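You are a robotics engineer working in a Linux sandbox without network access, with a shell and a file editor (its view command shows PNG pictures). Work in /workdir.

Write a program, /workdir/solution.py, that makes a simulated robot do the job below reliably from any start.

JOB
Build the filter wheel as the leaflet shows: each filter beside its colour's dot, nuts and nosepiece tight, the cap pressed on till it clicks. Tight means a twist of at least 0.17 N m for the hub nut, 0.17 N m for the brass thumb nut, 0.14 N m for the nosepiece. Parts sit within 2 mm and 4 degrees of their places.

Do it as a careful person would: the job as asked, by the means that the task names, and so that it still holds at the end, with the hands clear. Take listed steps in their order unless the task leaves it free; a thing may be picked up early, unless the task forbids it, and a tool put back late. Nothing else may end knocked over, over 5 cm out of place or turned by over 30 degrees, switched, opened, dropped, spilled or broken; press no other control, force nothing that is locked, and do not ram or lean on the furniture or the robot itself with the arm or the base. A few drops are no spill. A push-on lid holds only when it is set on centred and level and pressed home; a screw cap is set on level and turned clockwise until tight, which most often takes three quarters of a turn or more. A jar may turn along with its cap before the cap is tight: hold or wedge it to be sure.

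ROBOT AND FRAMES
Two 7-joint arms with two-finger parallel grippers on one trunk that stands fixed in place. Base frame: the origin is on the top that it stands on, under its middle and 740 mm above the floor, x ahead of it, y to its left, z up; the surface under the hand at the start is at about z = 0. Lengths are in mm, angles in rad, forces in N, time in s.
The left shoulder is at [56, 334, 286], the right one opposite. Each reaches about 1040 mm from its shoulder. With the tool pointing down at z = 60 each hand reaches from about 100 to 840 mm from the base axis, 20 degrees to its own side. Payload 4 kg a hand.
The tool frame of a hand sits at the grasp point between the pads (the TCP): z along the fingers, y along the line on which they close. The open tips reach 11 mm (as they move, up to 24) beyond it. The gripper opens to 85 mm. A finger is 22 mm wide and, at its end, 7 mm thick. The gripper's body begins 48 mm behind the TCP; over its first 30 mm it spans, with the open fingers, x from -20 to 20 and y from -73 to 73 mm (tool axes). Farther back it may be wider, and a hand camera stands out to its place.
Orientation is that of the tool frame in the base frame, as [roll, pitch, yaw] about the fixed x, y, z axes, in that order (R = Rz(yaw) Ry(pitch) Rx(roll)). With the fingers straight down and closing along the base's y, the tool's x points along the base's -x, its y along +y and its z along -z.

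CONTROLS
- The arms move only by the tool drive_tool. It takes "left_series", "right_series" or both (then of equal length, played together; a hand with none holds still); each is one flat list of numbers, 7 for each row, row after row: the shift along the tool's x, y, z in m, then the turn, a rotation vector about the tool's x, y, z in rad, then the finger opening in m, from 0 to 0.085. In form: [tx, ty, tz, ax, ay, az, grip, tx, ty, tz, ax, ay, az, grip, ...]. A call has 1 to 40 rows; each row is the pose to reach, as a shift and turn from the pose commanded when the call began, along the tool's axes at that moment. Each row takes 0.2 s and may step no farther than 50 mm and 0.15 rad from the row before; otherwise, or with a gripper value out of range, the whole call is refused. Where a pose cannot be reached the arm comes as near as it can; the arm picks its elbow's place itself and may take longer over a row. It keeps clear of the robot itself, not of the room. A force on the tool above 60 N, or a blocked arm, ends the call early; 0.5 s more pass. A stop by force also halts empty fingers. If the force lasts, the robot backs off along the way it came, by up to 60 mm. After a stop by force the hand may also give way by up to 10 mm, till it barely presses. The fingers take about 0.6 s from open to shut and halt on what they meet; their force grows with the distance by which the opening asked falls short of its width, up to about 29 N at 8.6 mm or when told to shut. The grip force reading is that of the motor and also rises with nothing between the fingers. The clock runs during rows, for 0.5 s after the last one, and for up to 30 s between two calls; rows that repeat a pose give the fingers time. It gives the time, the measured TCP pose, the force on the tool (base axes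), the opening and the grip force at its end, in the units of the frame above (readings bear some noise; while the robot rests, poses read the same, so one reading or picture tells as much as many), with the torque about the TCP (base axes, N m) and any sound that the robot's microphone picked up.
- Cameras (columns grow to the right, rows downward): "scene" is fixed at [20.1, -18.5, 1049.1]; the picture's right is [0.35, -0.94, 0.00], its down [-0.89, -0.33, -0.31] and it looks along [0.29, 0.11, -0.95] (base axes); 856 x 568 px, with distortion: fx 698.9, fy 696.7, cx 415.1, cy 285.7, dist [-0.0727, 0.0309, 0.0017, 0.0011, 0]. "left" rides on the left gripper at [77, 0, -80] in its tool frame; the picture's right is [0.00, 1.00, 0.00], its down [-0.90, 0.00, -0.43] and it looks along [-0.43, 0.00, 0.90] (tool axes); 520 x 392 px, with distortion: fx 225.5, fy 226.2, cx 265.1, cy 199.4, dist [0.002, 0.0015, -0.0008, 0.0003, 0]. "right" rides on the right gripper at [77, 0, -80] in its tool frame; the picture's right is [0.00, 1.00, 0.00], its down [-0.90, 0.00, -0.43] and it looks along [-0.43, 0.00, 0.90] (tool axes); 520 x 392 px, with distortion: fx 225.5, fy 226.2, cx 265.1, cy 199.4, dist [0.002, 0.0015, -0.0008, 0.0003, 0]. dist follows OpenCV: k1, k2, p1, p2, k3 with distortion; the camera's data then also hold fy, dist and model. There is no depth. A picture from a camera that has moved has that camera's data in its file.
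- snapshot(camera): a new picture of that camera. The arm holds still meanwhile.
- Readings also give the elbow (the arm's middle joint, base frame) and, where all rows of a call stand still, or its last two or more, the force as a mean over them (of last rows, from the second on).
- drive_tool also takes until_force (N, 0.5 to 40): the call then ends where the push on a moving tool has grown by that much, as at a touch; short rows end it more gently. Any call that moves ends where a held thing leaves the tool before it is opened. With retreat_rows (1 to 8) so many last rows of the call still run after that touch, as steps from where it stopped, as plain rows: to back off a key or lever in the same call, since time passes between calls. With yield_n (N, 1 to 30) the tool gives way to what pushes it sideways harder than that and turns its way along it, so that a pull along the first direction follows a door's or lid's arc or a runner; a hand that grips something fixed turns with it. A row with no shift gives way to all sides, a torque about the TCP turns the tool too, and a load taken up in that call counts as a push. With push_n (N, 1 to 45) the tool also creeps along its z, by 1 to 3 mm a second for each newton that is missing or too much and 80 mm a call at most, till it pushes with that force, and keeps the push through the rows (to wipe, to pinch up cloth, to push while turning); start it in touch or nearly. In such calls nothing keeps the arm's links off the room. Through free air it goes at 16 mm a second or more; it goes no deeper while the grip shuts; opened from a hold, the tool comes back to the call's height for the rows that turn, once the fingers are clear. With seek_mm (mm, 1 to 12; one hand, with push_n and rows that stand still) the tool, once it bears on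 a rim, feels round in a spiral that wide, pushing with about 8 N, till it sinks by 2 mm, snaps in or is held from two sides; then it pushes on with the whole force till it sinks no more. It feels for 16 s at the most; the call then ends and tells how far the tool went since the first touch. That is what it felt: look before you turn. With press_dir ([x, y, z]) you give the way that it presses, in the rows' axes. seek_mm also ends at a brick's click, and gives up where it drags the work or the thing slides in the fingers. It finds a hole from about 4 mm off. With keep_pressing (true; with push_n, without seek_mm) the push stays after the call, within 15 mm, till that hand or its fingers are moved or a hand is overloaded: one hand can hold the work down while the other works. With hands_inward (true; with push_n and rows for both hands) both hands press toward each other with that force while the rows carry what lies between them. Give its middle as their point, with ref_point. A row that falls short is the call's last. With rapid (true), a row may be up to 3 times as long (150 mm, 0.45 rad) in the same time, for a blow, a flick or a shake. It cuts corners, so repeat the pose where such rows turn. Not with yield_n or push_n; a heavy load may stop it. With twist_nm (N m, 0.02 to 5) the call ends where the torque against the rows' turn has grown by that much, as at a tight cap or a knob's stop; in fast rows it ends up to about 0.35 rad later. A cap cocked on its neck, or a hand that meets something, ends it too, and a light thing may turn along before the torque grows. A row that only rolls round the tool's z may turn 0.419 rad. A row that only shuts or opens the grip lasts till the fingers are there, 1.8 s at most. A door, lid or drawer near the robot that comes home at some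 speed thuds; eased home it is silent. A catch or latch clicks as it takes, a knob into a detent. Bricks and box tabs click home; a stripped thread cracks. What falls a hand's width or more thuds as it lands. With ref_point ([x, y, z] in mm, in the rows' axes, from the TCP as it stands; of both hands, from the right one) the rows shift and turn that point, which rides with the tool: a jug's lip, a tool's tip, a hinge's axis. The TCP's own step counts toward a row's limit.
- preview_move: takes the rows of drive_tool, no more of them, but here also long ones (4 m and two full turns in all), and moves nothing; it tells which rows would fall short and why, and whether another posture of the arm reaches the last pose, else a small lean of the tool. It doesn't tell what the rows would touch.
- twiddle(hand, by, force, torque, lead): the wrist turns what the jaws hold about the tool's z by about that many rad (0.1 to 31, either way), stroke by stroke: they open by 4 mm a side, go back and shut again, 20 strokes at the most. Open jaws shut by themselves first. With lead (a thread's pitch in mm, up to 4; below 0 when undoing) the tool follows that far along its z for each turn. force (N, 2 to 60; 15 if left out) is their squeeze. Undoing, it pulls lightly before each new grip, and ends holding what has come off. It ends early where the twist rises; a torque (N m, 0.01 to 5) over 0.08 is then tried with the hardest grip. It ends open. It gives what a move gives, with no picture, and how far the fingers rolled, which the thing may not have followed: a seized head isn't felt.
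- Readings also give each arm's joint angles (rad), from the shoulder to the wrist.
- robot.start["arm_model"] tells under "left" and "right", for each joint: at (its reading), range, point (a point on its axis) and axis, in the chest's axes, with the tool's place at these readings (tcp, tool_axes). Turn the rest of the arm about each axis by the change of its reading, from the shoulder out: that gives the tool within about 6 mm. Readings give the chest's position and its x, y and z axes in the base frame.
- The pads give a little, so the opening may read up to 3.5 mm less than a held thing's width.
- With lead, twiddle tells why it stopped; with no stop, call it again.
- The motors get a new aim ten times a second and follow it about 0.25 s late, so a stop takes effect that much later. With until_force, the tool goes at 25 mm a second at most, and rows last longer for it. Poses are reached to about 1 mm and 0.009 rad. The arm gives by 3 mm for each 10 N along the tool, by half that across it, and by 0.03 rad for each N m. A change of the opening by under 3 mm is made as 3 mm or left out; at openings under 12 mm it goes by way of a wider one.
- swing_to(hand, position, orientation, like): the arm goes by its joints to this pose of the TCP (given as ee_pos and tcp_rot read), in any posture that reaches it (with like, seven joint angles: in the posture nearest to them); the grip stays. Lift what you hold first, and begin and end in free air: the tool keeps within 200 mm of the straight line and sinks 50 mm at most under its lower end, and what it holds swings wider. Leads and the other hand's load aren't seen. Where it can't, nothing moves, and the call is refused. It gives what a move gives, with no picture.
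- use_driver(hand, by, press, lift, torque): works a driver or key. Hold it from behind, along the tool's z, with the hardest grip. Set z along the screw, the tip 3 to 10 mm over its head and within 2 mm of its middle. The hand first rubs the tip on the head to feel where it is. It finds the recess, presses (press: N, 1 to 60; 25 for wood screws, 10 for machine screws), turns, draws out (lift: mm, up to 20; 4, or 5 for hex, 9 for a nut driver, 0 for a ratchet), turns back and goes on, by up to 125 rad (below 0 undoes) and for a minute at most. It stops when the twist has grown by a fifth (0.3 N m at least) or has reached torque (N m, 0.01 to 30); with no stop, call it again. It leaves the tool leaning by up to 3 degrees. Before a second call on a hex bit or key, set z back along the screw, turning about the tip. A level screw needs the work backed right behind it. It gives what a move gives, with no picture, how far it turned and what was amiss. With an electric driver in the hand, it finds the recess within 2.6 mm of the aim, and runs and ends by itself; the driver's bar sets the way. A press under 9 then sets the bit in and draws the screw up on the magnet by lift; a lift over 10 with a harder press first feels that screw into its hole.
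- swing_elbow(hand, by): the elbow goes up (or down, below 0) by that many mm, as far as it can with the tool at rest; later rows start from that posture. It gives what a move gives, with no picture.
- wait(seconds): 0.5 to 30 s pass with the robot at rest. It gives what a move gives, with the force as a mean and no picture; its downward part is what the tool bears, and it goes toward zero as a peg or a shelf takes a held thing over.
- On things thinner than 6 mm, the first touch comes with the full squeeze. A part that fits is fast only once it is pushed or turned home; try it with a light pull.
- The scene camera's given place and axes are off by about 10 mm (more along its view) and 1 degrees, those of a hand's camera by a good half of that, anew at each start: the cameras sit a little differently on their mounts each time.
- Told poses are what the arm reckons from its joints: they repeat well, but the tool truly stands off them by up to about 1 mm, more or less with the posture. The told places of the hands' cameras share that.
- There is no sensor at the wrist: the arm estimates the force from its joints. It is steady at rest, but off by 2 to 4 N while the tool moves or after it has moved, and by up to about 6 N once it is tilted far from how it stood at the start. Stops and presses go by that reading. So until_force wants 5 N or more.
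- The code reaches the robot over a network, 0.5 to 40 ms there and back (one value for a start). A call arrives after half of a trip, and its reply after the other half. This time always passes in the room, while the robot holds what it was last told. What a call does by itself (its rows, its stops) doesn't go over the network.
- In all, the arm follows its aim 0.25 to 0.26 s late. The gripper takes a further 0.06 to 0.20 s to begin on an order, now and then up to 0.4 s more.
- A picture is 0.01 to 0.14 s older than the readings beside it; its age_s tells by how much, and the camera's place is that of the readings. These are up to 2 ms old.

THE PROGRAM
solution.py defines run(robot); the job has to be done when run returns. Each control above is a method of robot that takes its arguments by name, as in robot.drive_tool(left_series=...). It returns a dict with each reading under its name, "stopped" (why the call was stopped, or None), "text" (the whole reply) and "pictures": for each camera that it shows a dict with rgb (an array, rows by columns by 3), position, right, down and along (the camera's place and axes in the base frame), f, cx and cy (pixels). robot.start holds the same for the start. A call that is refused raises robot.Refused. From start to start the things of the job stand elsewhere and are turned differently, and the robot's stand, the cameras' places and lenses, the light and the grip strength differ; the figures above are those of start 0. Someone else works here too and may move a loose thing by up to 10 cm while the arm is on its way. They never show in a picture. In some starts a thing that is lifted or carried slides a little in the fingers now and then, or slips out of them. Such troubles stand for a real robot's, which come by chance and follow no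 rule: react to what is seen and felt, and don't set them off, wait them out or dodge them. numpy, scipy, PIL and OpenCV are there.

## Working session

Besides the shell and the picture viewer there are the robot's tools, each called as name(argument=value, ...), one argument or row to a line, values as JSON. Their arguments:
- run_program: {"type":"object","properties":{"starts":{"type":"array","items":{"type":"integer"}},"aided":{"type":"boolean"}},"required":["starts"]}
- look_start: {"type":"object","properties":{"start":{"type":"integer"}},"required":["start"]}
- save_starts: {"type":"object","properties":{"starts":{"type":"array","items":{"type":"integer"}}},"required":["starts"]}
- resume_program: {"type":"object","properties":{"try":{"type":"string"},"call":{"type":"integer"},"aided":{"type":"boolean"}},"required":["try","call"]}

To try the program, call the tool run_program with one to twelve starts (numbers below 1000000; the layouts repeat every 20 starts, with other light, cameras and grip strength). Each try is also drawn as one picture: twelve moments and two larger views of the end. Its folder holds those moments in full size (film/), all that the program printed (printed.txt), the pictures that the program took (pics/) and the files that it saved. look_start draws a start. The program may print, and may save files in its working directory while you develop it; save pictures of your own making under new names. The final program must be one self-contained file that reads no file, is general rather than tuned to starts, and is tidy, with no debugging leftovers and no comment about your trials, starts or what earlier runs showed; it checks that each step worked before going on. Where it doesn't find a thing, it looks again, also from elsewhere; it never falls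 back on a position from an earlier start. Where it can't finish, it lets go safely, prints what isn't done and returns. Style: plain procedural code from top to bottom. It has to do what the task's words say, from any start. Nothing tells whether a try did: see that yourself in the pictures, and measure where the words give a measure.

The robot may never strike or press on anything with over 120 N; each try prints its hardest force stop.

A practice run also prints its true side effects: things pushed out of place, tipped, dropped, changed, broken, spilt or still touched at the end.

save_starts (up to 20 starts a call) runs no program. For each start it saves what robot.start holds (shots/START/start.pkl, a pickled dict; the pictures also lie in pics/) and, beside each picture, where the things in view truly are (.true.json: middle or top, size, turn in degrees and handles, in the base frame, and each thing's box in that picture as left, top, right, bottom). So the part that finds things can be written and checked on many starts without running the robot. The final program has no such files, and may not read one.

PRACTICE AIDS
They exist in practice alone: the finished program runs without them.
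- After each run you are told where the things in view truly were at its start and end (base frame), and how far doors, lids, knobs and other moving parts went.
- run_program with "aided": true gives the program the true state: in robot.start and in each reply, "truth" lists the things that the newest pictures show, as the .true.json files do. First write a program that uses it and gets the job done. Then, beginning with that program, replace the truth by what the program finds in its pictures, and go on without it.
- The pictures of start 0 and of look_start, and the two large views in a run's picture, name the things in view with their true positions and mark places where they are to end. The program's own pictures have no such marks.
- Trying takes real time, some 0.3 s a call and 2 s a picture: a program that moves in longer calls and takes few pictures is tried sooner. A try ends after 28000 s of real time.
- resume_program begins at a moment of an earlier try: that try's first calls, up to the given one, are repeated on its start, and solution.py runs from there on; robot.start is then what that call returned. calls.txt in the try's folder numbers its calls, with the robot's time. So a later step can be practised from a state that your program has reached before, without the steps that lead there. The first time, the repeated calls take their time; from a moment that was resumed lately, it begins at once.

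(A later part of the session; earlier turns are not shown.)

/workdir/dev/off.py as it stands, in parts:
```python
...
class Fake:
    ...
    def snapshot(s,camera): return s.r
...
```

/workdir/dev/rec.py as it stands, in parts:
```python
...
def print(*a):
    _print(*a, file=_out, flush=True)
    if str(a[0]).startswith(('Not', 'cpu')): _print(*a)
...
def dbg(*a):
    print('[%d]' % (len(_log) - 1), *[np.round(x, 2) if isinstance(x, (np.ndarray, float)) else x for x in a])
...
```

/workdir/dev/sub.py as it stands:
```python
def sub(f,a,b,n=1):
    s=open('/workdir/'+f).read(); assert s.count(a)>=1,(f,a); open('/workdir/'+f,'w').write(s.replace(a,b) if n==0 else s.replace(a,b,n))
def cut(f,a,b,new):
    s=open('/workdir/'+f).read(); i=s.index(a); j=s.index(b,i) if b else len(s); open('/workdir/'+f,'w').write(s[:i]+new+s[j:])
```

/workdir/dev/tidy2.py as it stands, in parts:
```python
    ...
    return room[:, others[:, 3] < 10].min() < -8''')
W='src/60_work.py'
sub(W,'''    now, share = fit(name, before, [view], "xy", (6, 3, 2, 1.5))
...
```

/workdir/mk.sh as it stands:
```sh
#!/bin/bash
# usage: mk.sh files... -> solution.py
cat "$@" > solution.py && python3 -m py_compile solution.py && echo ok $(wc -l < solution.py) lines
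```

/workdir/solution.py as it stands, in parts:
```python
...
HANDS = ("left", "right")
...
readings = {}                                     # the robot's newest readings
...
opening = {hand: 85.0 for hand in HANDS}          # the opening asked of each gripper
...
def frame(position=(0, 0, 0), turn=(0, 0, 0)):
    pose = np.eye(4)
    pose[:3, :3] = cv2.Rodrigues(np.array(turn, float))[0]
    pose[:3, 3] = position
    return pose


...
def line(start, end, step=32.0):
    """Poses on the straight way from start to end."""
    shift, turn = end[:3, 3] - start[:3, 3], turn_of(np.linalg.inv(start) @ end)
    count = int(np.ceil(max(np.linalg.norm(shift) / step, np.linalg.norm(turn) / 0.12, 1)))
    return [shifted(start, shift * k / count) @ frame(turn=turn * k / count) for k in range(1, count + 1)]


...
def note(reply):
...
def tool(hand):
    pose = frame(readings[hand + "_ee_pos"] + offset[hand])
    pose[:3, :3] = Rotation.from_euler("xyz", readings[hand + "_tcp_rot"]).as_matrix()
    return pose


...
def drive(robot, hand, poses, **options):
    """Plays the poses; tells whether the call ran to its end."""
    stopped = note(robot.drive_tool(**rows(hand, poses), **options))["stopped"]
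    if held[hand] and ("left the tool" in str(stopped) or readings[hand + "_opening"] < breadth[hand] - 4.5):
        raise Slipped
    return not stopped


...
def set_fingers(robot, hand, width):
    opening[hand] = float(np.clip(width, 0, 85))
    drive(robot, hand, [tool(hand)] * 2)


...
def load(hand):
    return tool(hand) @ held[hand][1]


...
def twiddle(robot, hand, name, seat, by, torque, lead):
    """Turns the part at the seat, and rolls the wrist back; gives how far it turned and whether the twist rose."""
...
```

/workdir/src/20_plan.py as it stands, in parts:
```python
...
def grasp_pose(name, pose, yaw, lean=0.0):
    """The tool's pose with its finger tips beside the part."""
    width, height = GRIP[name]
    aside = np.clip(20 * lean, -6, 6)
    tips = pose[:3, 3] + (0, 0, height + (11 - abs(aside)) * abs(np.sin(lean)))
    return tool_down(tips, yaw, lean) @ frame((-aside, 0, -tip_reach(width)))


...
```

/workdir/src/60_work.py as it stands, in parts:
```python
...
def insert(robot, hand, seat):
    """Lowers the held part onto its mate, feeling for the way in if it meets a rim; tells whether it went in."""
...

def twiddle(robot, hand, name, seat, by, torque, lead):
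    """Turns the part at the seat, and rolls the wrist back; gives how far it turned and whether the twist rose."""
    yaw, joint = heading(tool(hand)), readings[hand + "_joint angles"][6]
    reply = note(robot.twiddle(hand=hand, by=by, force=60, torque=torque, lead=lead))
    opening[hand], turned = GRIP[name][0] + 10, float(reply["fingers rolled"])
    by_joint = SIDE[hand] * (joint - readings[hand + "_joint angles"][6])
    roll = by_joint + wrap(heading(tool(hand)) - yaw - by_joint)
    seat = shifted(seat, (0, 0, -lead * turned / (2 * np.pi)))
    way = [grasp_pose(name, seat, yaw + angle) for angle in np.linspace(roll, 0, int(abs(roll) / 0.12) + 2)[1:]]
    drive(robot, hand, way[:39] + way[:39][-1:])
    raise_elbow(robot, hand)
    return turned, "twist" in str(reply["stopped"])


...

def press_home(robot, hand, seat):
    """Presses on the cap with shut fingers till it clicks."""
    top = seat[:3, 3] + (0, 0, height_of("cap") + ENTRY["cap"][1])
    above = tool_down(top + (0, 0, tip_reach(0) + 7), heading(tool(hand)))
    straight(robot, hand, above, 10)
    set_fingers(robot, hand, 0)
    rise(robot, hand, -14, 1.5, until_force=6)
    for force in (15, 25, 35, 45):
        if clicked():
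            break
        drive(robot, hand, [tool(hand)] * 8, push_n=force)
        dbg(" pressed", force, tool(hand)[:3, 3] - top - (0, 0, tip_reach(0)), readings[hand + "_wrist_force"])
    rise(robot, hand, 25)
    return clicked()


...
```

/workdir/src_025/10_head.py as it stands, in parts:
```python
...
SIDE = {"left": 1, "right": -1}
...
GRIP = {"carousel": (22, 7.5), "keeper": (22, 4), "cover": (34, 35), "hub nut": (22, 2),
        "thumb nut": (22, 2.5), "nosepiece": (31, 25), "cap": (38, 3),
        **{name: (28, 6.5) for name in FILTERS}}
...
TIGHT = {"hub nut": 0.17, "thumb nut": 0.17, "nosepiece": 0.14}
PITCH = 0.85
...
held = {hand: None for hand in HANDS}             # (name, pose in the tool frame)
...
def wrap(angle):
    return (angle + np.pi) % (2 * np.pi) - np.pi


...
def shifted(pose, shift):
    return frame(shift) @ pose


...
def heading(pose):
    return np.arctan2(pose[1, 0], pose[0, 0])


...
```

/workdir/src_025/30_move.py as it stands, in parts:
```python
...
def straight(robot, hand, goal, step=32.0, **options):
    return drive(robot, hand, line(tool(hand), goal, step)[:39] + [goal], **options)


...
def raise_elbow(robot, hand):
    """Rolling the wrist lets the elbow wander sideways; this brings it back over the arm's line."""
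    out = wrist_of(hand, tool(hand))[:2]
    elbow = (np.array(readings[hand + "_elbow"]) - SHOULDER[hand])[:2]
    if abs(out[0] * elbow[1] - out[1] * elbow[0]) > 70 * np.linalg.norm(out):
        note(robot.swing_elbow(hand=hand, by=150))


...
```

View /workdir/runs/027_start116/film.png

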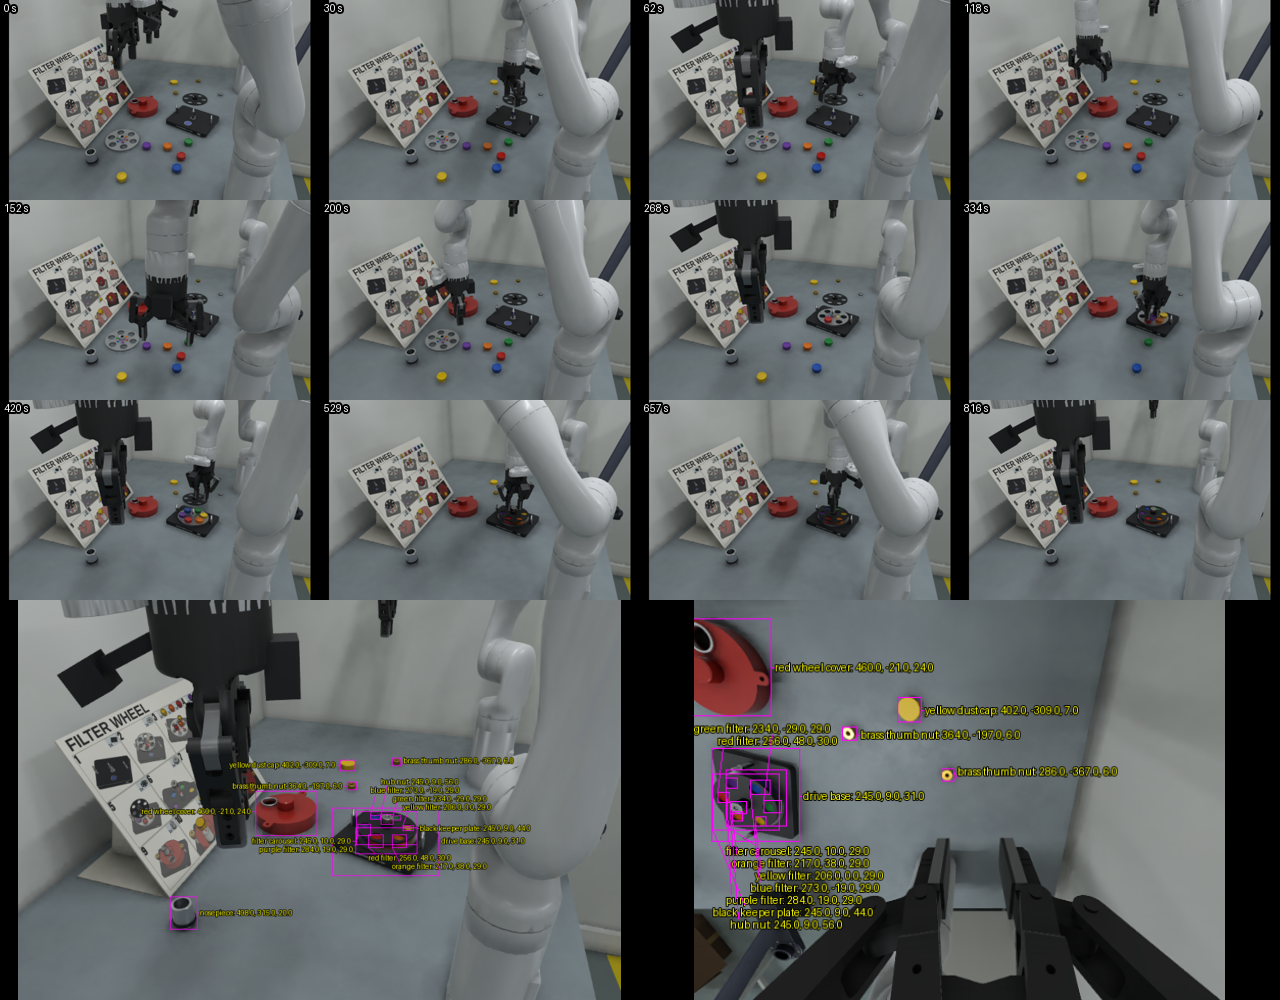

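```bash
cd /workdir && cp solution.py final_026.py && cp -r src src_026 && cat > dev/p1.py <<'EOF'


def run(robot):
    np.set_printoptions(precision=3, suppress=True, linewidth=200)
    note(robot.start)
    hand = min(HANDS, key=lambda h: readings[h + "_ee_pos"][2])
    home = tool(hand)
    print(hand, home[:3, 3], readings[hand + "_opening"], readings[hand + "_joint angles"])
    def tz(): return readings[hand + "_wrist_torque"][2]
    def stroke(label, shift=(0, 0, 0), n=10, step=0.06, width=0):
        opening[hand] = 32
        start = home @ frame(shift)
        drive(robot, hand, line(tool(hand), start) + [start] * 2)
        t0 = tz()
        set_fingers(robot, hand, width)
        out = [tz() - t0]; g = (readings[hand + "_opening"], readings[hand + "_gripper_force"]); f = readings[hand + "_wrist_force"]
        for k in range(n):
            drive(robot, hand, [tool(hand) @ frame(turn=(0, 0, step))] * 3)
            out.append(tz() - t0)
        print(label, g, 't0', t0, 'F', f, np.array(out), readings[hand + "_gripper_force"])
        set_fingers(robot, hand, 32)
    stroke('plain')
    stroke('plain')
    stroke('deeper 2', (0, 0, 2))
    stroke('higher 2', (0, 0, -2))
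    stroke('x+4', (4, 0, 0))
    stroke('y+1.5', (0, 1.5, 0))
    for torque in (0.25, 0.21, 0.19, 0.18, 0.17, 0.15):
        opening[hand] = 32
        drive(robot, hand, line(tool(hand), home) + [home] * 2)
        r = note(robot.twiddle(hand=hand, by=1.5, force=60, torque=torque, lead=0.1))
        print(torque, r["fingers rolled"], r["stopped"], tz())
EOF
./mk.sh src/[1-3]*.py dev/p1.py
```

```text
ok 673 lines
```

resume_program(
  try="027_start116",
  call=288,
)

```text
start 116: the program ran to its end; ended at 868 s after 90 calls; force stops 0; side effects: none; picture: runs/028_start116/film.png
truly, at the start (base frame, mm): drive base middle [245.0, 9.0, 31.0], turned 164.0 degrees; filter carousel middle [454.0, 194.0, 9.0], turned -87.0 degrees; red filter middle [242.0, 218.0, 8.0], turned -100.0 degrees; orange filter middle [294.0, 188.0, 8.0], turned 72.0 degrees; yellow filter middle [379.0, 352.0, 8.0], turned 61.0 degrees; green filter middle [234.0, 144.0, 8.0], turned 35.0 degrees; blue filter middle [242.0, 271.0, 8.0], turned 173.0 degrees; purple filter middle [360.0, 205.0, 8.0], turned -73.0 degrees; black keeper plate middle [269.0, -175.0, 7.0], turned -84.0 degrees; red wheel cover middle [460.0, -21.0, 24.0], turned 81.0 degrees; hub nut middle [162.0, -249.0, 6.0], turned -117.0 degrees; brass thumb nut middle [364.0, -197.0, 6.0], turned 109.0 degrees; brass thumb nut middle [286.0, -367.0, 6.0], turned 22.0 degrees; nosepiece middle [498.0, 315.0, 20.0], turned 133.0 degrees; yellow dust cap middle [402.0, -309.0, 7.0], turned -34.0 degrees; filter wheel leaflet middle [649.0, 67.0, 133.0], turned -89.0 degrees
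truly, at the end (base frame, mm): drive base middle [244.0, 9.0, 31.0], turned 164.0 degrees; filter carousel middle [244.0, 9.0, 29.0], turned 163.0 degrees; red filter middle [256.0, 48.0, 30.0], turned -146.0 degrees; orange filter middle [217.0, 38.0, 29.0], turned 69.0 degrees; yellow filter middle [206.0, 0.0, 29.0], turned -18.0 degrees; green filter middle [233.0, -29.0, 29.0], turned 81.0 degrees; blue filter middle [272.0, -19.0, 29.0], turned 142.0 degrees; purple filter middle [283.0, 19.0, 29.0], turned -105.0 degrees; black keeper plate middle [244.0, 9.0, 44.0], turned 163.0 degrees; red wheel cover middle [460.0, -21.0, 24.0], turned 81.0 degrees; hub nut middle [244.0, 9.0, 56.0], turned -130.0 degrees; brass thumb nut middle [364.0, -197.0, 6.0], turned 109.0 degrees; brass thumb nut middle [286.0, -367.0, 6.0], turned 22.0 degrees; nosepiece middle [498.0, 315.0, 20.0], turned 133.0 degrees; yellow dust cap middle [402.0, -309.0, 7.0], turned -34.0 degrees; filter wheel leaflet middle [649.0, 67.0, 133.0], turned -89.0 degrees
left [244.9   9.3  77.5] 32.7 [0.862, 0.525, -0.246, 2.068, 0.229, 0.576, -0.211]
plain (21.3, 20.1) t0 -0.02 F [0.1, 0.2, -0.2] [ 0.    0.06  0.08  0.04  0.05  0.04  0.13  0.15  0.23  0.05 -0.03] 19.9
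plain (21.9, 19.6) t0 0.02 F [-0.6, 0.3, -0.4] [-0.07  0.07  0.08  0.07 -0.04 -0.11  0.12  0.06  0.05 -0.01  0.05] 19.4
deeper 2 (21.9, 19.8) t0 -0.03 F [-1.3, -0.2, 1.3] [-0.01  0.26  0.21  0.24  0.06  0.1   0.15  0.22  0.22  0.22  0.16] 20.0
higher 2 (21.6, 20.2) t0 -0.1 F [1.7, 1.2, -1.4] [0.12 0.15 0.19 0.09 0.09 0.02 0.1  0.1  0.16 0.25 0.17] 19.6
x+4 (21.6, 19.5) t0 0.11 F [-1.2, -0.7, -1.0] [-0.04  0.1  -0.09 -0.1  -0.04 -0.14 -0.07 -0.03  0.09  0.09 -0.08] 20.3
y+1.5 (21.6, 20.0) t0 -0.12 F [-2.3, -1.8, 1.0] [0.07 0.14 0.04 0.1  0.11 0.23 0.09 0.22 0.13 0.23 0.16] 19.9
0.25 1.501 None 0.03
0.21 0.384 the twist at the wrist rose to the torque asked for -0.13
0.19 0.384 the twist at the wrist rose to the torque asked for 0.04
0.18 1.344 the twist at the wrist rose to the torque asked for -0.1
0.17 1.501 None -0.07
0.15 1.501 None -0.08
```

```bash
cd /workdir && cp final_026.py solution.py && cat > dev/tq.py <<'EOF'
import sys,pickle,glob,os,numpy as np
for d in sorted(glob.glob(f'/workdir/runs/{sys.argv[1]}*')):
    L=pickle.load(open(d+'/log.pkl','rb'));out=[];prev=None;last=-99;g=0
    for i,(n,kw,r) in enumerate(L):
        if not isinstance(r,dict): continue
        if n=='twiddle':
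            h=kw['hand'];p=np.array(r[h+'_ee_pos'][:2])
            c=[t for t in r.get('truth') or [] if ('nut' in t['name'] or 'nose' in t['name']) and np.linalg.norm(np.array(t['centre'][:2])-p)<6]
            y=c[0]['yaw'] if c else None
            if i-last>6: out.append('\n  %s g%.0f:'%(c[0]['name'][:9] if c else '?',L[i-1][2][h+'_gripper_force']))
            last=i
            if r['stopped'] or kw['torque']>0.08: out.append('[%.2f %.1f%s %.0fs y%s]'%(kw['torque'],float(r['fingers rolled']),'T' if r['stopped'] else '',r['time_s']-prev,y))
        if 'time_s' in r: prev=r['time_s']
    print(os.path.basename(d),' '.join(out))
EOF
python3 dev/tq.py 025 | cut -c1-420; ls dev; ls runs | sed 's/_start.*//' | uniq -c | awk '{printf "%s:%s ",$2,$1}'; grep -l twiddle runs/00*/solution.py runs/01[0-2]*/solution.py | head -20
```

```text
025_start100 
  hub nut g24: [0.07 5.6T 32s y-18.0] [0.25 1.5 8s y-38.0] [0.07 0.0T 12s y-37.0] [0.25 1.5 8s y-38.0] [0.07 0.3T 14s y-38.0] [0.23 0.3T 13s y-38.0] [0.07 0.0T 12s y-38.0] [0.21 0.0T 13s y-38.0] 
  brass thu g24: [0.07 5.6T 32s y-66.0] [0.25 0.2T 13s y-91.0] [0.07 0.0T 12s y-91.0] [0.25 1.5 19s y-99.0] [0.07 0.0T 12s y-99.0] [0.23 0.0T 12s y-100.0] 
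  brass thu g24: [0.07 5.6T 39s y16.0] [0.25 0.5T 14s y-16.0] [0.07 0.0T 12s y-10.0] [0.25 0.0T 12s y-16.0] 
  nosepiece g24: [0.07 5.6T 36s y108.0] [0.22 0.2T 13s y86.0] [0.07 0.0T 12s y91.0] [0.22 0.0T 13s y88.0]
025_start101 
  hub nut g44: [0.07 5.7T 33s y159.0] [0.25 0.4T 13s y130.0] [0.07 0.0T 12s y130.0] [0.25 0.4T 13s y127.0] 
  brass thu g44: [0.07 5.7T 32s y34.0] [0.25 0.5T 14s y1.0] [0.07 0.0T 12s y0.0] [0.25 0.0T 13s y-13.0] 
  brass thu g44: [0.07 5.8T 48s y-18.0] [0.25 0.8T 16s y-48.0] [0.07 0.0T 12s y-48.0] [0.25 0.4T 13s y-53.0] 
  nosepiece g44: [0.07 5.6T 34s y94.0] [0.22 0.3T 14s y81.0] [0.07 0.0T 13s y75.0] [0.22 0.0T 13s y75.0]
025_start102 
  hub nut g27: [0.07 5.8T 41s y-48.0] [0.25 0.8T 15s y-72.0] [0.07 0.0T 13s y-71.0] [0.25 1.5 16s y-72.0] [0.07 0.3T 13s y-73.0] [0.23 1.5 8s y-73.0] [0.07 0.0T 12s y-73.0] [0.21 0.3T 13s y-73.0] 
  brass thu g27: [0.07 5.6T 32s y69.0] [0.25 0.8T 15s y52.0] [0.07 0.0T 12s y58.0] [0.25 1.5 17s y49.0] [0.07 0.2T 13s y50.0] [0.23 1.5 17s y47.0] [0.07 0.0T 12s y48.0] [0.21 0.3T 13s y46.0] 
  brass thu g27: [0.07 5.6T 38s y8.0] [0.25 1.5 17s y-10.0] [0.07 0.0T 12s y-10.0] [0.25 1.5 8s y-10.0] [0.07 0.0T 12s y-10.0] [0.23 1.5 16s y-10.0] [0.07 0.0T 12s y-10.0] [0.21 0.0T 12s y-11.0] [0.07 0.0T 12s y-11.0] [0.19 1.5 8s y-11.0] [0.07 0.0T 12s y-11.0] [0.18 0.0T 12s y-11.0] 
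  nosepiece g27: [0.07 5.6T 35s y87.0] [0.22 0.0T 13s y82.0] [0.07 0.0T 13s y88.0] [0.22 0.0T 13s y81.0]
025_start104 
  hub nut g29: [0.07 5.8T 37s y-64.0] [0.25 1.5 9s y-94.0] [0.07 0.4T 12s y-94.0] [0.25 1.5 8s y-94.0] [0.07 0.3T 13s y-94.0] [0.23 0.3T 13s y-94.0] [0.07 0.0T 12s y-94.0] [0.21 0.3T 13s y-94.0] 
  brass thu g28: [0.07 5.7T 32s y20.0] [0.25 0.8T 15s y2.0] [0.07 0.0T 12s y8.0] [0.25 0.2T 13s y2.0] 
  brass thu g28: [0.07 5.9T 38s y45.0] [0.25 1.5 18s y34.0] [0.07 0.0T 12s y34.0] [0.25 0.0T 12s y34.0] [0.07 0.0T 12s y34.0] [0.23 0.0T 12s y34.0] 
  nosepiece g29: [0.07 5.8T 49s y178.0] [0.22 0.0T 13s y160.0] [0.07 0.0T 13s y161.0] [0.22 0.0T 13s y160.0]
025_start96 
  hub nut g35: [0.07 5.7T 32s y-113.0] [0.25 0.3T 14s y-137.0] [0.07 0.0T 12s y-137.0] [0.25 0.0T 13s y-138.0] 
  brass thu g36: [0.07 5.7T 32s y149.0] [0.25 0.5T 14s y114.0] [0.07 0.0T 12s y115.0] [0.25 0.0T 13s y101.0] 
  brass thu g34: [0.07 5.4T 36s y131.0] [0.25 0.7T 16s y89.0] [0.07 0.0T 12s y88.0] [0.25 0.0T 12s y83.0] 
  nosepiece g34: [0.07 5.6T 34s y123.0] [0.22 0.0T 13s y108.0] [0.07 0.0T 13s y104.0] [0.22 0.0T 13s y103.0]
025_start97 
  hub nut g19: [0.07 5.6T 32s y170.0] [0.25 1.5 8s y150.0] [0.07 0.4T 14s y150.0] [0.25 1.5 8s y149.0] [0.07 0.0T 12s y149.0] [0.23 1.5 8s y149.0] [0.07 0.0T 12s y149.0] [0.21 0.4T 14s y149.0] [0.07 0.4T 13s y149.0] [0.19 0.4T 14s y149.0] 
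  brass thu g20: [0.07 5.7T 32s y-36.0] [0.25 1.5 18s y-49.0] [0.07 0.0T 13s y-42.0] [0.25 1.5 8s y-50.0] [0.07 0.0T 12s y-43.0] [0.23 1.5 17s y-51.0] [0.07 0.0T 12s y-50.0] [0.21 1.5 17s y-53.0] [0.07 0.0T 12s y-52.0] [0.19 0.7T 15s y-54.0] [0.07 0.0T 12s y-54.0] [0.18 0.3T 13s y-54.0] 
  brass thu g20: [0.07 5.8T 38s y-23.0] [0.25 1.5 9s y-50.0] [0.07 0.0T 12s y-43.0] [0.25 1.5 8s y-50.0] [0.07 0.2T 13s y-50.0] [0.23 1.5 17s y-51.0] [0.07 0.2T 13s y-51.0] [0.21 1.5 8s y-51.0] [0.07 0.0T 12s y-42.0] [0.19 1.5 26s y-50.0] [0.07 0.0T 12s y-44.0] [0.18 0.0T 12s y-48.0] 
  nosepiece g20: [0.07 5.7T 37s y69.0] [0.22 0.3T 14s y55.0] [0.07 0.0T 13s y51.0] [0.22 0.0T 13s y49.0]
025_start98 
  hub nut g29: [0.07 5.9T 35s y-71.0] [0.25 1.5 17s y-99.0] [0.07 0.0T 12s y-99.0] [0.25 0.3T 13s y-99.0] [0.07 0.0T 12s y-99.0] [0.23 1.5 8s y-100.0] [0.07 0.0T 12s y-100.0] [0.21 0.3T 13s y-100.0] 
  brass thu g29: [0.07 0.0T 13s y86.0] [0.25 1.0T 17s y44.0] [0.07 0.0T 12s y38.0] [0.25 0.0T 12s y34.0] 
  brass thu g29: [0.07 4.0T 36s y-136.0] [0.25 1.5 7s y138.0] [0.07 0.0T 13s y122.0] [0.25 1.5 18s y94.0] [0.07 0.0T 12s y94.0] [0.23 0.0T 12s y93.0] [0.07 0.0T 12s y95.0] [0.21 0.0T 12s y93.0] 
  nosepiece g29: [0.07 5.8T 39s y170.0] [0.22 0.0T 14s y153.0] [0.07 0.0T 13s y149.0] [0.22 0.0T 13s y149.0]
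025_start99 
  hub nut g23: [0.07 5.4T 33s y-53.0] [0.25 1.5 8s y-110.0] [0.07 0.0T 12s y-110.0] [0.25 1.5 17s y-111.0] [0.07 0.2T 13s y-111.0] [0.23 1.5 8s y-111.0] [0.07 0.0T 12s y-111.0] [0.21 1.5 17s y-111.0] [0.07 0.0T 12s y-111.0] [0.19 0.0T 14s y-111.0] [0.07 0.2T 13s y-111.0] [0.18 0.6T 16s y-112.0] 
  brass thu g23: [0.07 6.1T 42s y-81.0] [0.25 1.5 9s y-95.0] [0.07 0.0T 13s y-94.0] [0.25 1.5 8s y-96.0] [0.07 0.0T 12s y-96.0] [0.23 1.5 18s y-99.0] [0.07 0.0T 12s y-99.0] [0.21 1.5 8s y-100.0] [0.07 0.0T 12s y-100.0] [0.19 0.3T 14s y-101.0] [0.07 0.0T 12s y-101.0] [0.18 0.4T 13s y-102.0] 
  brass thu g23: [0.07 5.4T 35s y-62.0] [0.25 1.5 18s y-82.0] [0.07 0.0T 13s y-82.0] [0.25 1.5 8s y-82.0] [0.07 0.0T 12s y-82.0] [0.23 1.5 7s y-82.0] [0.07 0.0T 12s y-82.0] [0.21 0.0T 13s y-83.0] [0.07 0.0T 12s y-82.0] [0.19 0.0T 12s y-83.0] 
  nosepiece g23: [0.07 5.7T 37s y-59.0] [0.22 0.0T 13s y-65.0] [0.07 0.0T 13s y-59.0] [0.22 0.2T 13s y-66.0]
G.pkl
a1.py
a2.py
a3.py
a4.py
a5.py
b1.py
b2.py
b3.py
c1.py
chk.py
chk2.py
chk3.py
crop.py
dropA.py
e1.py
e2.py
e3.py
e4.py
e5.py
e6.py
ed.py
ev.py
f1.py
f2.py
f3.py
fast.py
fin.py
g1.py
g2.py
geo.py
kin.py
lf.py
lib.py
lib0.py
lint.py
logs.py
mix.py
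mont.py
off.py
ortho.py
p1.py
p2.py
r1.py
rec.py
s1.py
s2.py
st.py
stat.py
state.py
sub.py
t1.py
t2.py
t3.py
t4.py
t5.py
t6.py
t7.py
t8.py
t9.py
throw.py
tidy.py
tidy2.py
tq.py
tr.py
tw.py
x1.py
x2.py
002:1 003:1 004:1 005:1 006:1 007:4 008:4 009:1 010:1 011:1 012:1 013:1 014:3 015:8 016:12 017:8 018:12 019:12 020:3 021:8 022:6 023:6 024:8 025:8 026:10 027:10 028:1 runs/010_start34/solution.py
runs/011_start34/solution.py
runs/012_start34/solution.py
```

```bash
cd /workdir && python3 - <<'EOF'
import pickle,glob,numpy as np
for d in sorted(glob.glob('/workdir/runs/025*')):
    L=pickle.load(open(d+'/log.pkl','rb'));G={'left':[],'right':[]}
    for n,kw,r in L:
        if isinstance(r,dict) and n=='drive_tool':
            for h in G:
                if h+'_series' in kw and kw[h+'_series'][-1]==0 and r[h+'_opening']>15: G[h].append(r[h+'_gripper_force'])
    print(d[-8:],{h:np.round(np.median(v),1) for h,v in G.items()})
EOF
cat > dev/p1.py <<'EOF'


def run(robot):
    np.set_printoptions(precision=3, suppress=True, linewidth=200)
    note(robot.start)
    hand = min(HANDS, key=lambda h: readings[h + "_ee_pos"][2])
    home = tool(hand)
    def nut():
        r = robot.snapshot(camera=hand)
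        return [(t["name"][:5], t["yaw"]) for t in r.get("truth", []) if t["name"] in ("hub nut", "drive base", "black keeper plate")]
    def stair(label, shift=(0, 0, 0), width=0, level=0.15, n=26, step=0.1, count=4):
        out, rest = [], []
        for k in range(n):
            opening[hand] = 30
            start = home @ frame(shift, (0, 0, -0.2))
            drive(robot, hand, [tool(hand)] + line(tool(hand), start) + [start] * 2)
            set_fingers(robot, hand, width)
            t0 = readings[hand + "_wrist_torque"][2]
            ran = drive(robot, hand, [tool(hand) @ frame(turn=(0, 0, step * j)) for j in range(1, count + 1)], twist_nm=level)
            out.append(level); rest.append(readings[hand + "_wrist_torque"][2] - t0)
            level = max(level + (0.03 if k < 4 else 0.015) * (-1 if ran else 1), 0.02)
            set_fingers(robot, hand, 30)
        print(label, 'median %.3f' % np.mean(out[6:]), 'sd %.3f' % np.std(out[6:]), 'rest %.3f +- %.3f' % (np.mean(rest), np.std(rest)), np.array(out[-8:]), nut())
    print(nut())
    stair('open', width=30, level=0.06)
    stair('plain')
    stair('higher 2', (0, 0, -2))
    stair('deeper 1', (0, 0, 1))
    stair('plain slow', step=0.03, count=8)
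    stair('open slow', width=30, level=0.06, step=0.03, count=8)
EOF
./mk.sh src/[1-3]*.py dev/p1.py
```

```text
start100 {'left': np.float64(23.7), 'right': np.float64(23.8)}
start101 {'left': np.float64(43.8), 'right': np.float64(43.9)}
start102 {'left': np.float64(26.8), 'right': np.float64(26.7)}
start104 {'left': np.float64(28.8), 'right': np.float64(28.9)}
_start96 {'left': np.float64(34.9), 'right': np.float64(34.8)}
_start97 {'left': np.float64(19.8), 'right': np.float64(19.8)}
_start98 {'left': np.float64(28.9), 'right': np.float64(28.7)}
_start99 {'left': np.float64(22.8), 'right': np.float64(22.8)}
ok 671 lines
```

resume_program(
  try="027_start116",
  call=288,
  aided=true,
)

```text
start 116: the program ran to its end; ended at 1516 s after 631 calls; force stops 0; side effects: none; picture: runs/029_start116/film.png
truly, at the start (base frame, mm): drive base middle [245.0, 9.0, 31.0], turned 164.0 degrees; filter carousel middle [454.0, 194.0, 9.0], turned -87.0 degrees; red filter middle [242.0, 218.0, 8.0], turned -100.0 degrees; orange filter middle [294.0, 188.0, 8.0], turned 72.0 degrees; yellow filter middle [379.0, 352.0, 8.0], turned 61.0 degrees; green filter middle [234.0, 144.0, 8.0], turned 35.0 degrees; blue filter middle [242.0, 271.0, 8.0], turned 173.0 degrees; purple filter middle [360.0, 205.0, 8.0], turned -73.0 degrees; black keeper plate middle [269.0, -175.0, 7.0], turned -84.0 degrees; red wheel cover middle [460.0, -21.0, 24.0], turned 81.0 degrees; hub nut middle [162.0, -249.0, 6.0], turned -117.0 degrees; brass thumb nut middle [364.0, -197.0, 6.0], turned 109.0 degrees; brass thumb nut middle [286.0, -367.0, 6.0], turned 22.0 degrees; nosepiece middle [498.0, 315.0, 20.0], turned 133.0 degrees; yellow dust cap middle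 [402.0, -309.0, 7.0], turned -34.0 degrees; filter wheel leaflet middle [649.0, 67.0, 133.0], turned -89.0 degrees
truly, at the end (base frame, mm): drive base middle [243.0, 8.0, 31.0], turned 164.0 degrees; filter carousel middle [243.0, 9.0, 29.0], turned 164.0 degrees; red filter middle [254.0, 47.0, 30.0], turned -146.0 degrees; orange filter middle [215.0, 37.0, 29.0], turned 70.0 degrees; yellow filter middle [204.0, 0.0, 29.0], turned -17.0 degrees; green filter middle [232.0, -30.0, 29.0], turned 82.0 degrees; blue filter middle [271.0, -20.0, 29.0], turned 142.0 degrees; purple filter middle [281.0, 18.0, 29.0], turned -105.0 degrees; black keeper plate middle [243.0, 9.0, 44.0], turned 163.0 degrees; red wheel cover middle [460.0, -21.0, 24.0], turned 81.0 degrees; hub nut middle [243.0, 8.0, 56.0], turned -131.0 degrees; brass thumb nut middle [364.0, -197.0, 6.0], turned 109.0 degrees; brass thumb nut middle [286.0, -367.0, 6.0], turned 22.0 degrees; nosepiece middle [498.0, 315.0, 20.0], turned 133.0 degrees; yellow dust cap middle [402.0, -309.0, 7.0], turned -34.0 degrees; filter wheel leaflet middle [649.0, 67.0, 133.0], turned -89.0 degrees
[('drive', 164.0), ('black', 164.0), ('hub n', -108.0)]
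open median 0.045 sd 0.017 rest -0.000 +- 0.076 [0.05  0.035 0.05  0.035 0.05  0.035 0.05  0.035] [('drive', 164.0), ('black', 164.0), ('hub n', -108.0)]
plain median 0.212 sd 0.030 rest 0.008 +- 0.102 [0.21  0.225 0.24  0.255 0.24  0.255 0.27  0.255] [('drive', 164.0), ('black', 164.0), ('hub n', -127.0)]
higher 2 median 0.247 sd 0.018 rest 0.071 +- 0.088 [0.21  0.225 0.24  0.255 0.24  0.255 0.24  0.225] [('drive', 164.0), ('black', 164.0), ('hub n', -128.0)]
deeper 1 median 0.244 sd 0.022 rest 0.095 +- 0.115 [0.24  0.255 0.24  0.225 0.21  0.195 0.21  0.225] [('drive', 164.0), ('black', 164.0), ('hub n', -129.0)]
plain slow median 0.243 sd 0.025 rest 0.105 +- 0.098 [0.24  0.255 0.27  0.285 0.27  0.285 0.27  0.285] [('drive', 164.0), ('black', 163.0), ('hub n', -131.0)]
open slow median 0.052 sd 0.030 rest 0.034 +- 0.050 [0.035 0.05  0.035 0.02  0.035 0.02  0.035 0.05 ] [('drive', 164.0), ('black', 163.0), ('hub n', -131.0)]
```

```bash
cd /workdir && cat > dev/p1.py <<'EOF'


def run(robot):
    np.set_printoptions(precision=3, suppress=True, linewidth=200)
    note(robot.start)
    hand = min(HANDS, key=lambda h: readings[h + "_ee_pos"][2])
    home = tool(hand)
    def nut():
        t = {t["name"]: t["yaw"] for t in readings["truth"]}
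        return int(t["hub nut"] - t["drive base"] + 164) if "hub nut" in t and "drive base" in t else t.get("hub nut")
    def strokes(label, n=3, shift=(0, 0, 0), step=0.03, count=20, lean=0, first=0, **kw):
        out = []
        for k in range(n):
            opening[hand] = 30
            start = home @ frame(shift, (0, 0, -0.3 + first * k)) @ frame(turn=(0, lean, 0))
            drive(robot, hand, [tool(hand)] + line(tool(hand), start) + [start] * 2)
            set_fingers(robot, hand, 0)
            now = tool(hand)
            ran = drive(robot, hand, [home @ frame(turn=(0, 0, step * j)) @ np.linalg.inv(home) @ now for j in range(1, count + 1)], **kw)
            a = nut()
            set_fingers(robot, hand, 30)
            out.append('%s%s/%s' % (a, '' if ran else 'T', nut()))
        print(label, *out)
    print(nut())
    strokes('slow', 6)
    strokes('slow stop .15', 3, twist_nm=0.15)
    strokes('fast stop .15', 3, step=0.1, count=6, twist_nm=0.15)
    strokes('slow', 2)
    strokes('very slow', 3, step=0.008, count=38)
    strokes('higher 2', 3, (0, 0, -2))
    strokes('higher 4', 3, (0, 0, -4))
    strokes('x+5', 3, (5, 0, 0))
    strokes('x-5', 3, (-5, 0, 0))
    strokes('x+9', 3, (9, 0, 0))
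    strokes('fast', 3, step=0.14, count=6)
    strokes('very fast', 3, step=0.4, count=2)
    strokes('slow', 3)
EOF
./mk.sh src/[1-3]*.py dev/p1.py
```

```text
ok 678 lines
```

resume_program(
  try="027_start116",
  call=288,
  aided=true,
)

```text
start 116: the program ran to its end; ended at 1008 s after 164 calls; force stops 0; side effects: none; picture: runs/030_start116/film.png
truly, at the start (base frame, mm): drive base middle [245.0, 9.0, 31.0], turned 164.0 degrees; filter carousel middle [454.0, 194.0, 9.0], turned -87.0 degrees; red filter middle [242.0, 218.0, 8.0], turned -100.0 degrees; orange filter middle [294.0, 188.0, 8.0], turned 72.0 degrees; yellow filter middle [379.0, 352.0, 8.0], turned 61.0 degrees; green filter middle [234.0, 144.0, 8.0], turned 35.0 degrees; blue filter middle [242.0, 271.0, 8.0], turned 173.0 degrees; purple filter middle [360.0, 205.0, 8.0], turned -73.0 degrees; black keeper plate middle [269.0, -175.0, 7.0], turned -84.0 degrees; red wheel cover middle [460.0, -21.0, 24.0], turned 81.0 degrees; hub nut middle [162.0, -249.0, 6.0], turned -117.0 degrees; brass thumb nut middle [364.0, -197.0, 6.0], turned 109.0 degrees; brass thumb nut middle [286.0, -367.0, 6.0], turned 22.0 degrees; nosepiece middle [498.0, 315.0, 20.0], turned 133.0 degrees; yellow dust cap middle [402.0, -309.0, 7.0], turned -34.0 degrees; filter wheel leaflet middle [649.0, 67.0, 133.0], turned -89.0 degrees
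truly, at the end (base frame, mm): drive base middle [244.0, 9.0, 31.0], turned 164.0 degrees; filter carousel middle [244.0, 9.0, 29.0], turned 163.0 degrees; red filter middle [256.0, 48.0, 30.0], turned -146.0 degrees; orange filter middle [217.0, 38.0, 29.0], turned 69.0 degrees; yellow filter middle [206.0, 0.0, 29.0], turned -18.0 degrees; green filter middle [233.0, -29.0, 29.0], turned 82.0 degrees; blue filter middle [272.0, -20.0, 29.0], turned 142.0 degrees; purple filter middle [283.0, 18.0, 29.0], turned -105.0 degrees; black keeper plate middle [244.0, 9.0, 44.0], turned 163.0 degrees; red wheel cover middle [460.0, -21.0, 24.0], turned 81.0 degrees; hub nut middle [244.0, 9.0, 56.0], turned -131.0 degrees; brass thumb nut middle [364.0, -197.0, 6.0], turned 109.0 degrees; brass thumb nut middle [286.0, -367.0, 6.0], turned 22.0 degrees; nosepiece middle [498.0, 315.0, 20.0], turned 133.0 degrees; yellow dust cap middle [402.0, -309.0, 7.0], turned -34.0 degrees; filter wheel leaflet middle [649.0, 67.0, 133.0], turned -89.0 degrees
-108
slow -120/-120 -125/-125 -125/-125 -125/-125 -125/-125 -126/-126
slow stop .15 -126T/-126 -126T/-126 -126T/-126
fast stop .15 -126T/-126 -126T/-126 -126T/-126
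slow -126/-126 -126/-126
very slow -127/-127 -127/-127 -127/-127
higher 2 -128/-128 -128/-128 -128/-128
higher 4 -128/-128 -128/-128 -129/-129
x+5 -129/-129 -129/-129 -129/-129
x-5 -129/-129 -129/-129 -130/-130
x+9 -130/-130 -130/-130 -130/-130
fast -130/-130 -130/-130 -130/-130
very fast -130/-130 -130/-130 -131/-131
slow -131/-131 -131/-131 -131/-131
```

```bash
cd /workdir && cat > dev/ed2.py <<'EOF'
import sys; sys.path.insert(0,'dev')
from sub import sub, cut
W='src/60_work.py'
cut(W,'def twiddle(robot','def press_home','''def spin(robot, hand, name, seat, lead):
    """Gives the part at the seat up to one turn, and rolls the wrist back; gives the angle and whether it met a stop."""
    yaw, joint = heading(tool(hand)), readings[hand + "_joint angles"][6]
    reply = note(robot.twiddle(hand=hand, by=2 * np.pi, force=60, torque=0.07, lead=lead))
    opening[hand], turned = GRIP[name][0] + 10, float(reply["fingers rolled"])
    by_joint = SIDE[hand] * (joint - readings[hand + "_joint angles"][6])
    roll = by_joint + wrap(heading(tool(hand)) - yaw - by_joint)
    seat = shifted(seat, (0, 0, -lead * turned / (2 * np.pi)))
    way = [grasp_pose(name, seat, yaw + angle) for angle in np.linspace(roll, 0, int(abs(roll) / 0.12) + 2)[1:]]
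    drive(robot, hand, way[:39] + way[:39][-1:])
    raise_elbow(robot, hand)
    return turned, "twist" in str(reply["stopped"])


def stroke(robot, hand, name, start, torque):
    """One slow turn with the hardest grip; tells whether the twist rose to the torque.

    The wrist falls back a little after a stop, which would loosen the part, so it goes on a little before letting go.
    """
    straight(robot, hand, start)
    set_fingers(robot, hand, 0)
    drive(robot, hand, [tool(hand) @ frame(turn=(0, 0, 0.03 * k)) for k in range(1, 26)], twist_nm=torque)
    reached = "twist" in str(readings["stopped"])
    dbg("   stroke", torque, readings["stopped"], true_yaw(hand), readings[hand + "_gripper_force"])
    drive(robot, hand, [tool(hand) @ frame(turn=(0, 0, 0.03 * k)) for k in range(1, 5)])
    set_fingers(robot, hand, GRIP[name][0] + 10)
    dbg("   after", true_yaw(hand))
    return reached


def screw_home(robot, hand, seat):
    """Runs the held part down its thread and tightens it; tells whether the twist rose to what is due.

    The wrist's reading is rough, so each stop has to come again, and a margin over the twist that is due is asked:
    a wide one first, and less where the fingers slip before they reach it.
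    """
    name, height = held[hand][0], load(hand)[2, 3] - seat[2, 3]
    held[hand], stopped_before, stops = None, False, 0
    for _ in range(16):
        lead = PITCH if height > 0.5 else 0.1
        turned, stopped = spin(robot, hand, name, shifted(seat, (0, 0, height)), lead)
        height = max(height - lead * turned / (2 * np.pi), 0)
        dbg(" ran down", turned, stopped, height, true_yaw(hand))
        if stopped and stopped_before and turned < 1:
            break
        stopped_before = stopped
    start = grasp_pose(name, shifted(seat, (0, 0, height)), heading(tool(hand)) + 0.4)
    for margin in [0.11] * 4 + [0.08] * 3 + [0.05] * 13:
        stops += stroke(robot, hand, name, start, TIGHT[name] + margin)
        if stops == 3:
            break
    straight(robot, hand, start @ frame(turn=(0, 0, 0.4)))
    return stops > 0


''')
sub(W,'"""Gives the part at the seat up to one turn, and rolls the wrist back; gives the angle and whether it met a stop."""','"""Turns the part at the seat once round, or till it stops; gives the angle and whether it stopped."""')
open('dev/rec.py','a').write('''def true_yaw(hand):
    p=np.array(readings[hand+'_ee_pos'][:2])
    c=[t for t in readings.get('truth') or [] if ('nut' in t['name'] or 'nose' in t['name']) and np.linalg.norm(np.array(t['centre'][:2])-p)<6]
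    b=[t['yaw'] for t in readings.get('truth') or [] if t['name']=='drive base']
    return 'Y%s/%s'%(c[0]['yaw'] if c else None, b[0] if b else None)
''')
EOF
python3 dev/ed2.py && ./mk.sh src/[1-6]*.py dev/rec.py
```

```text
ok 1834 lines
```

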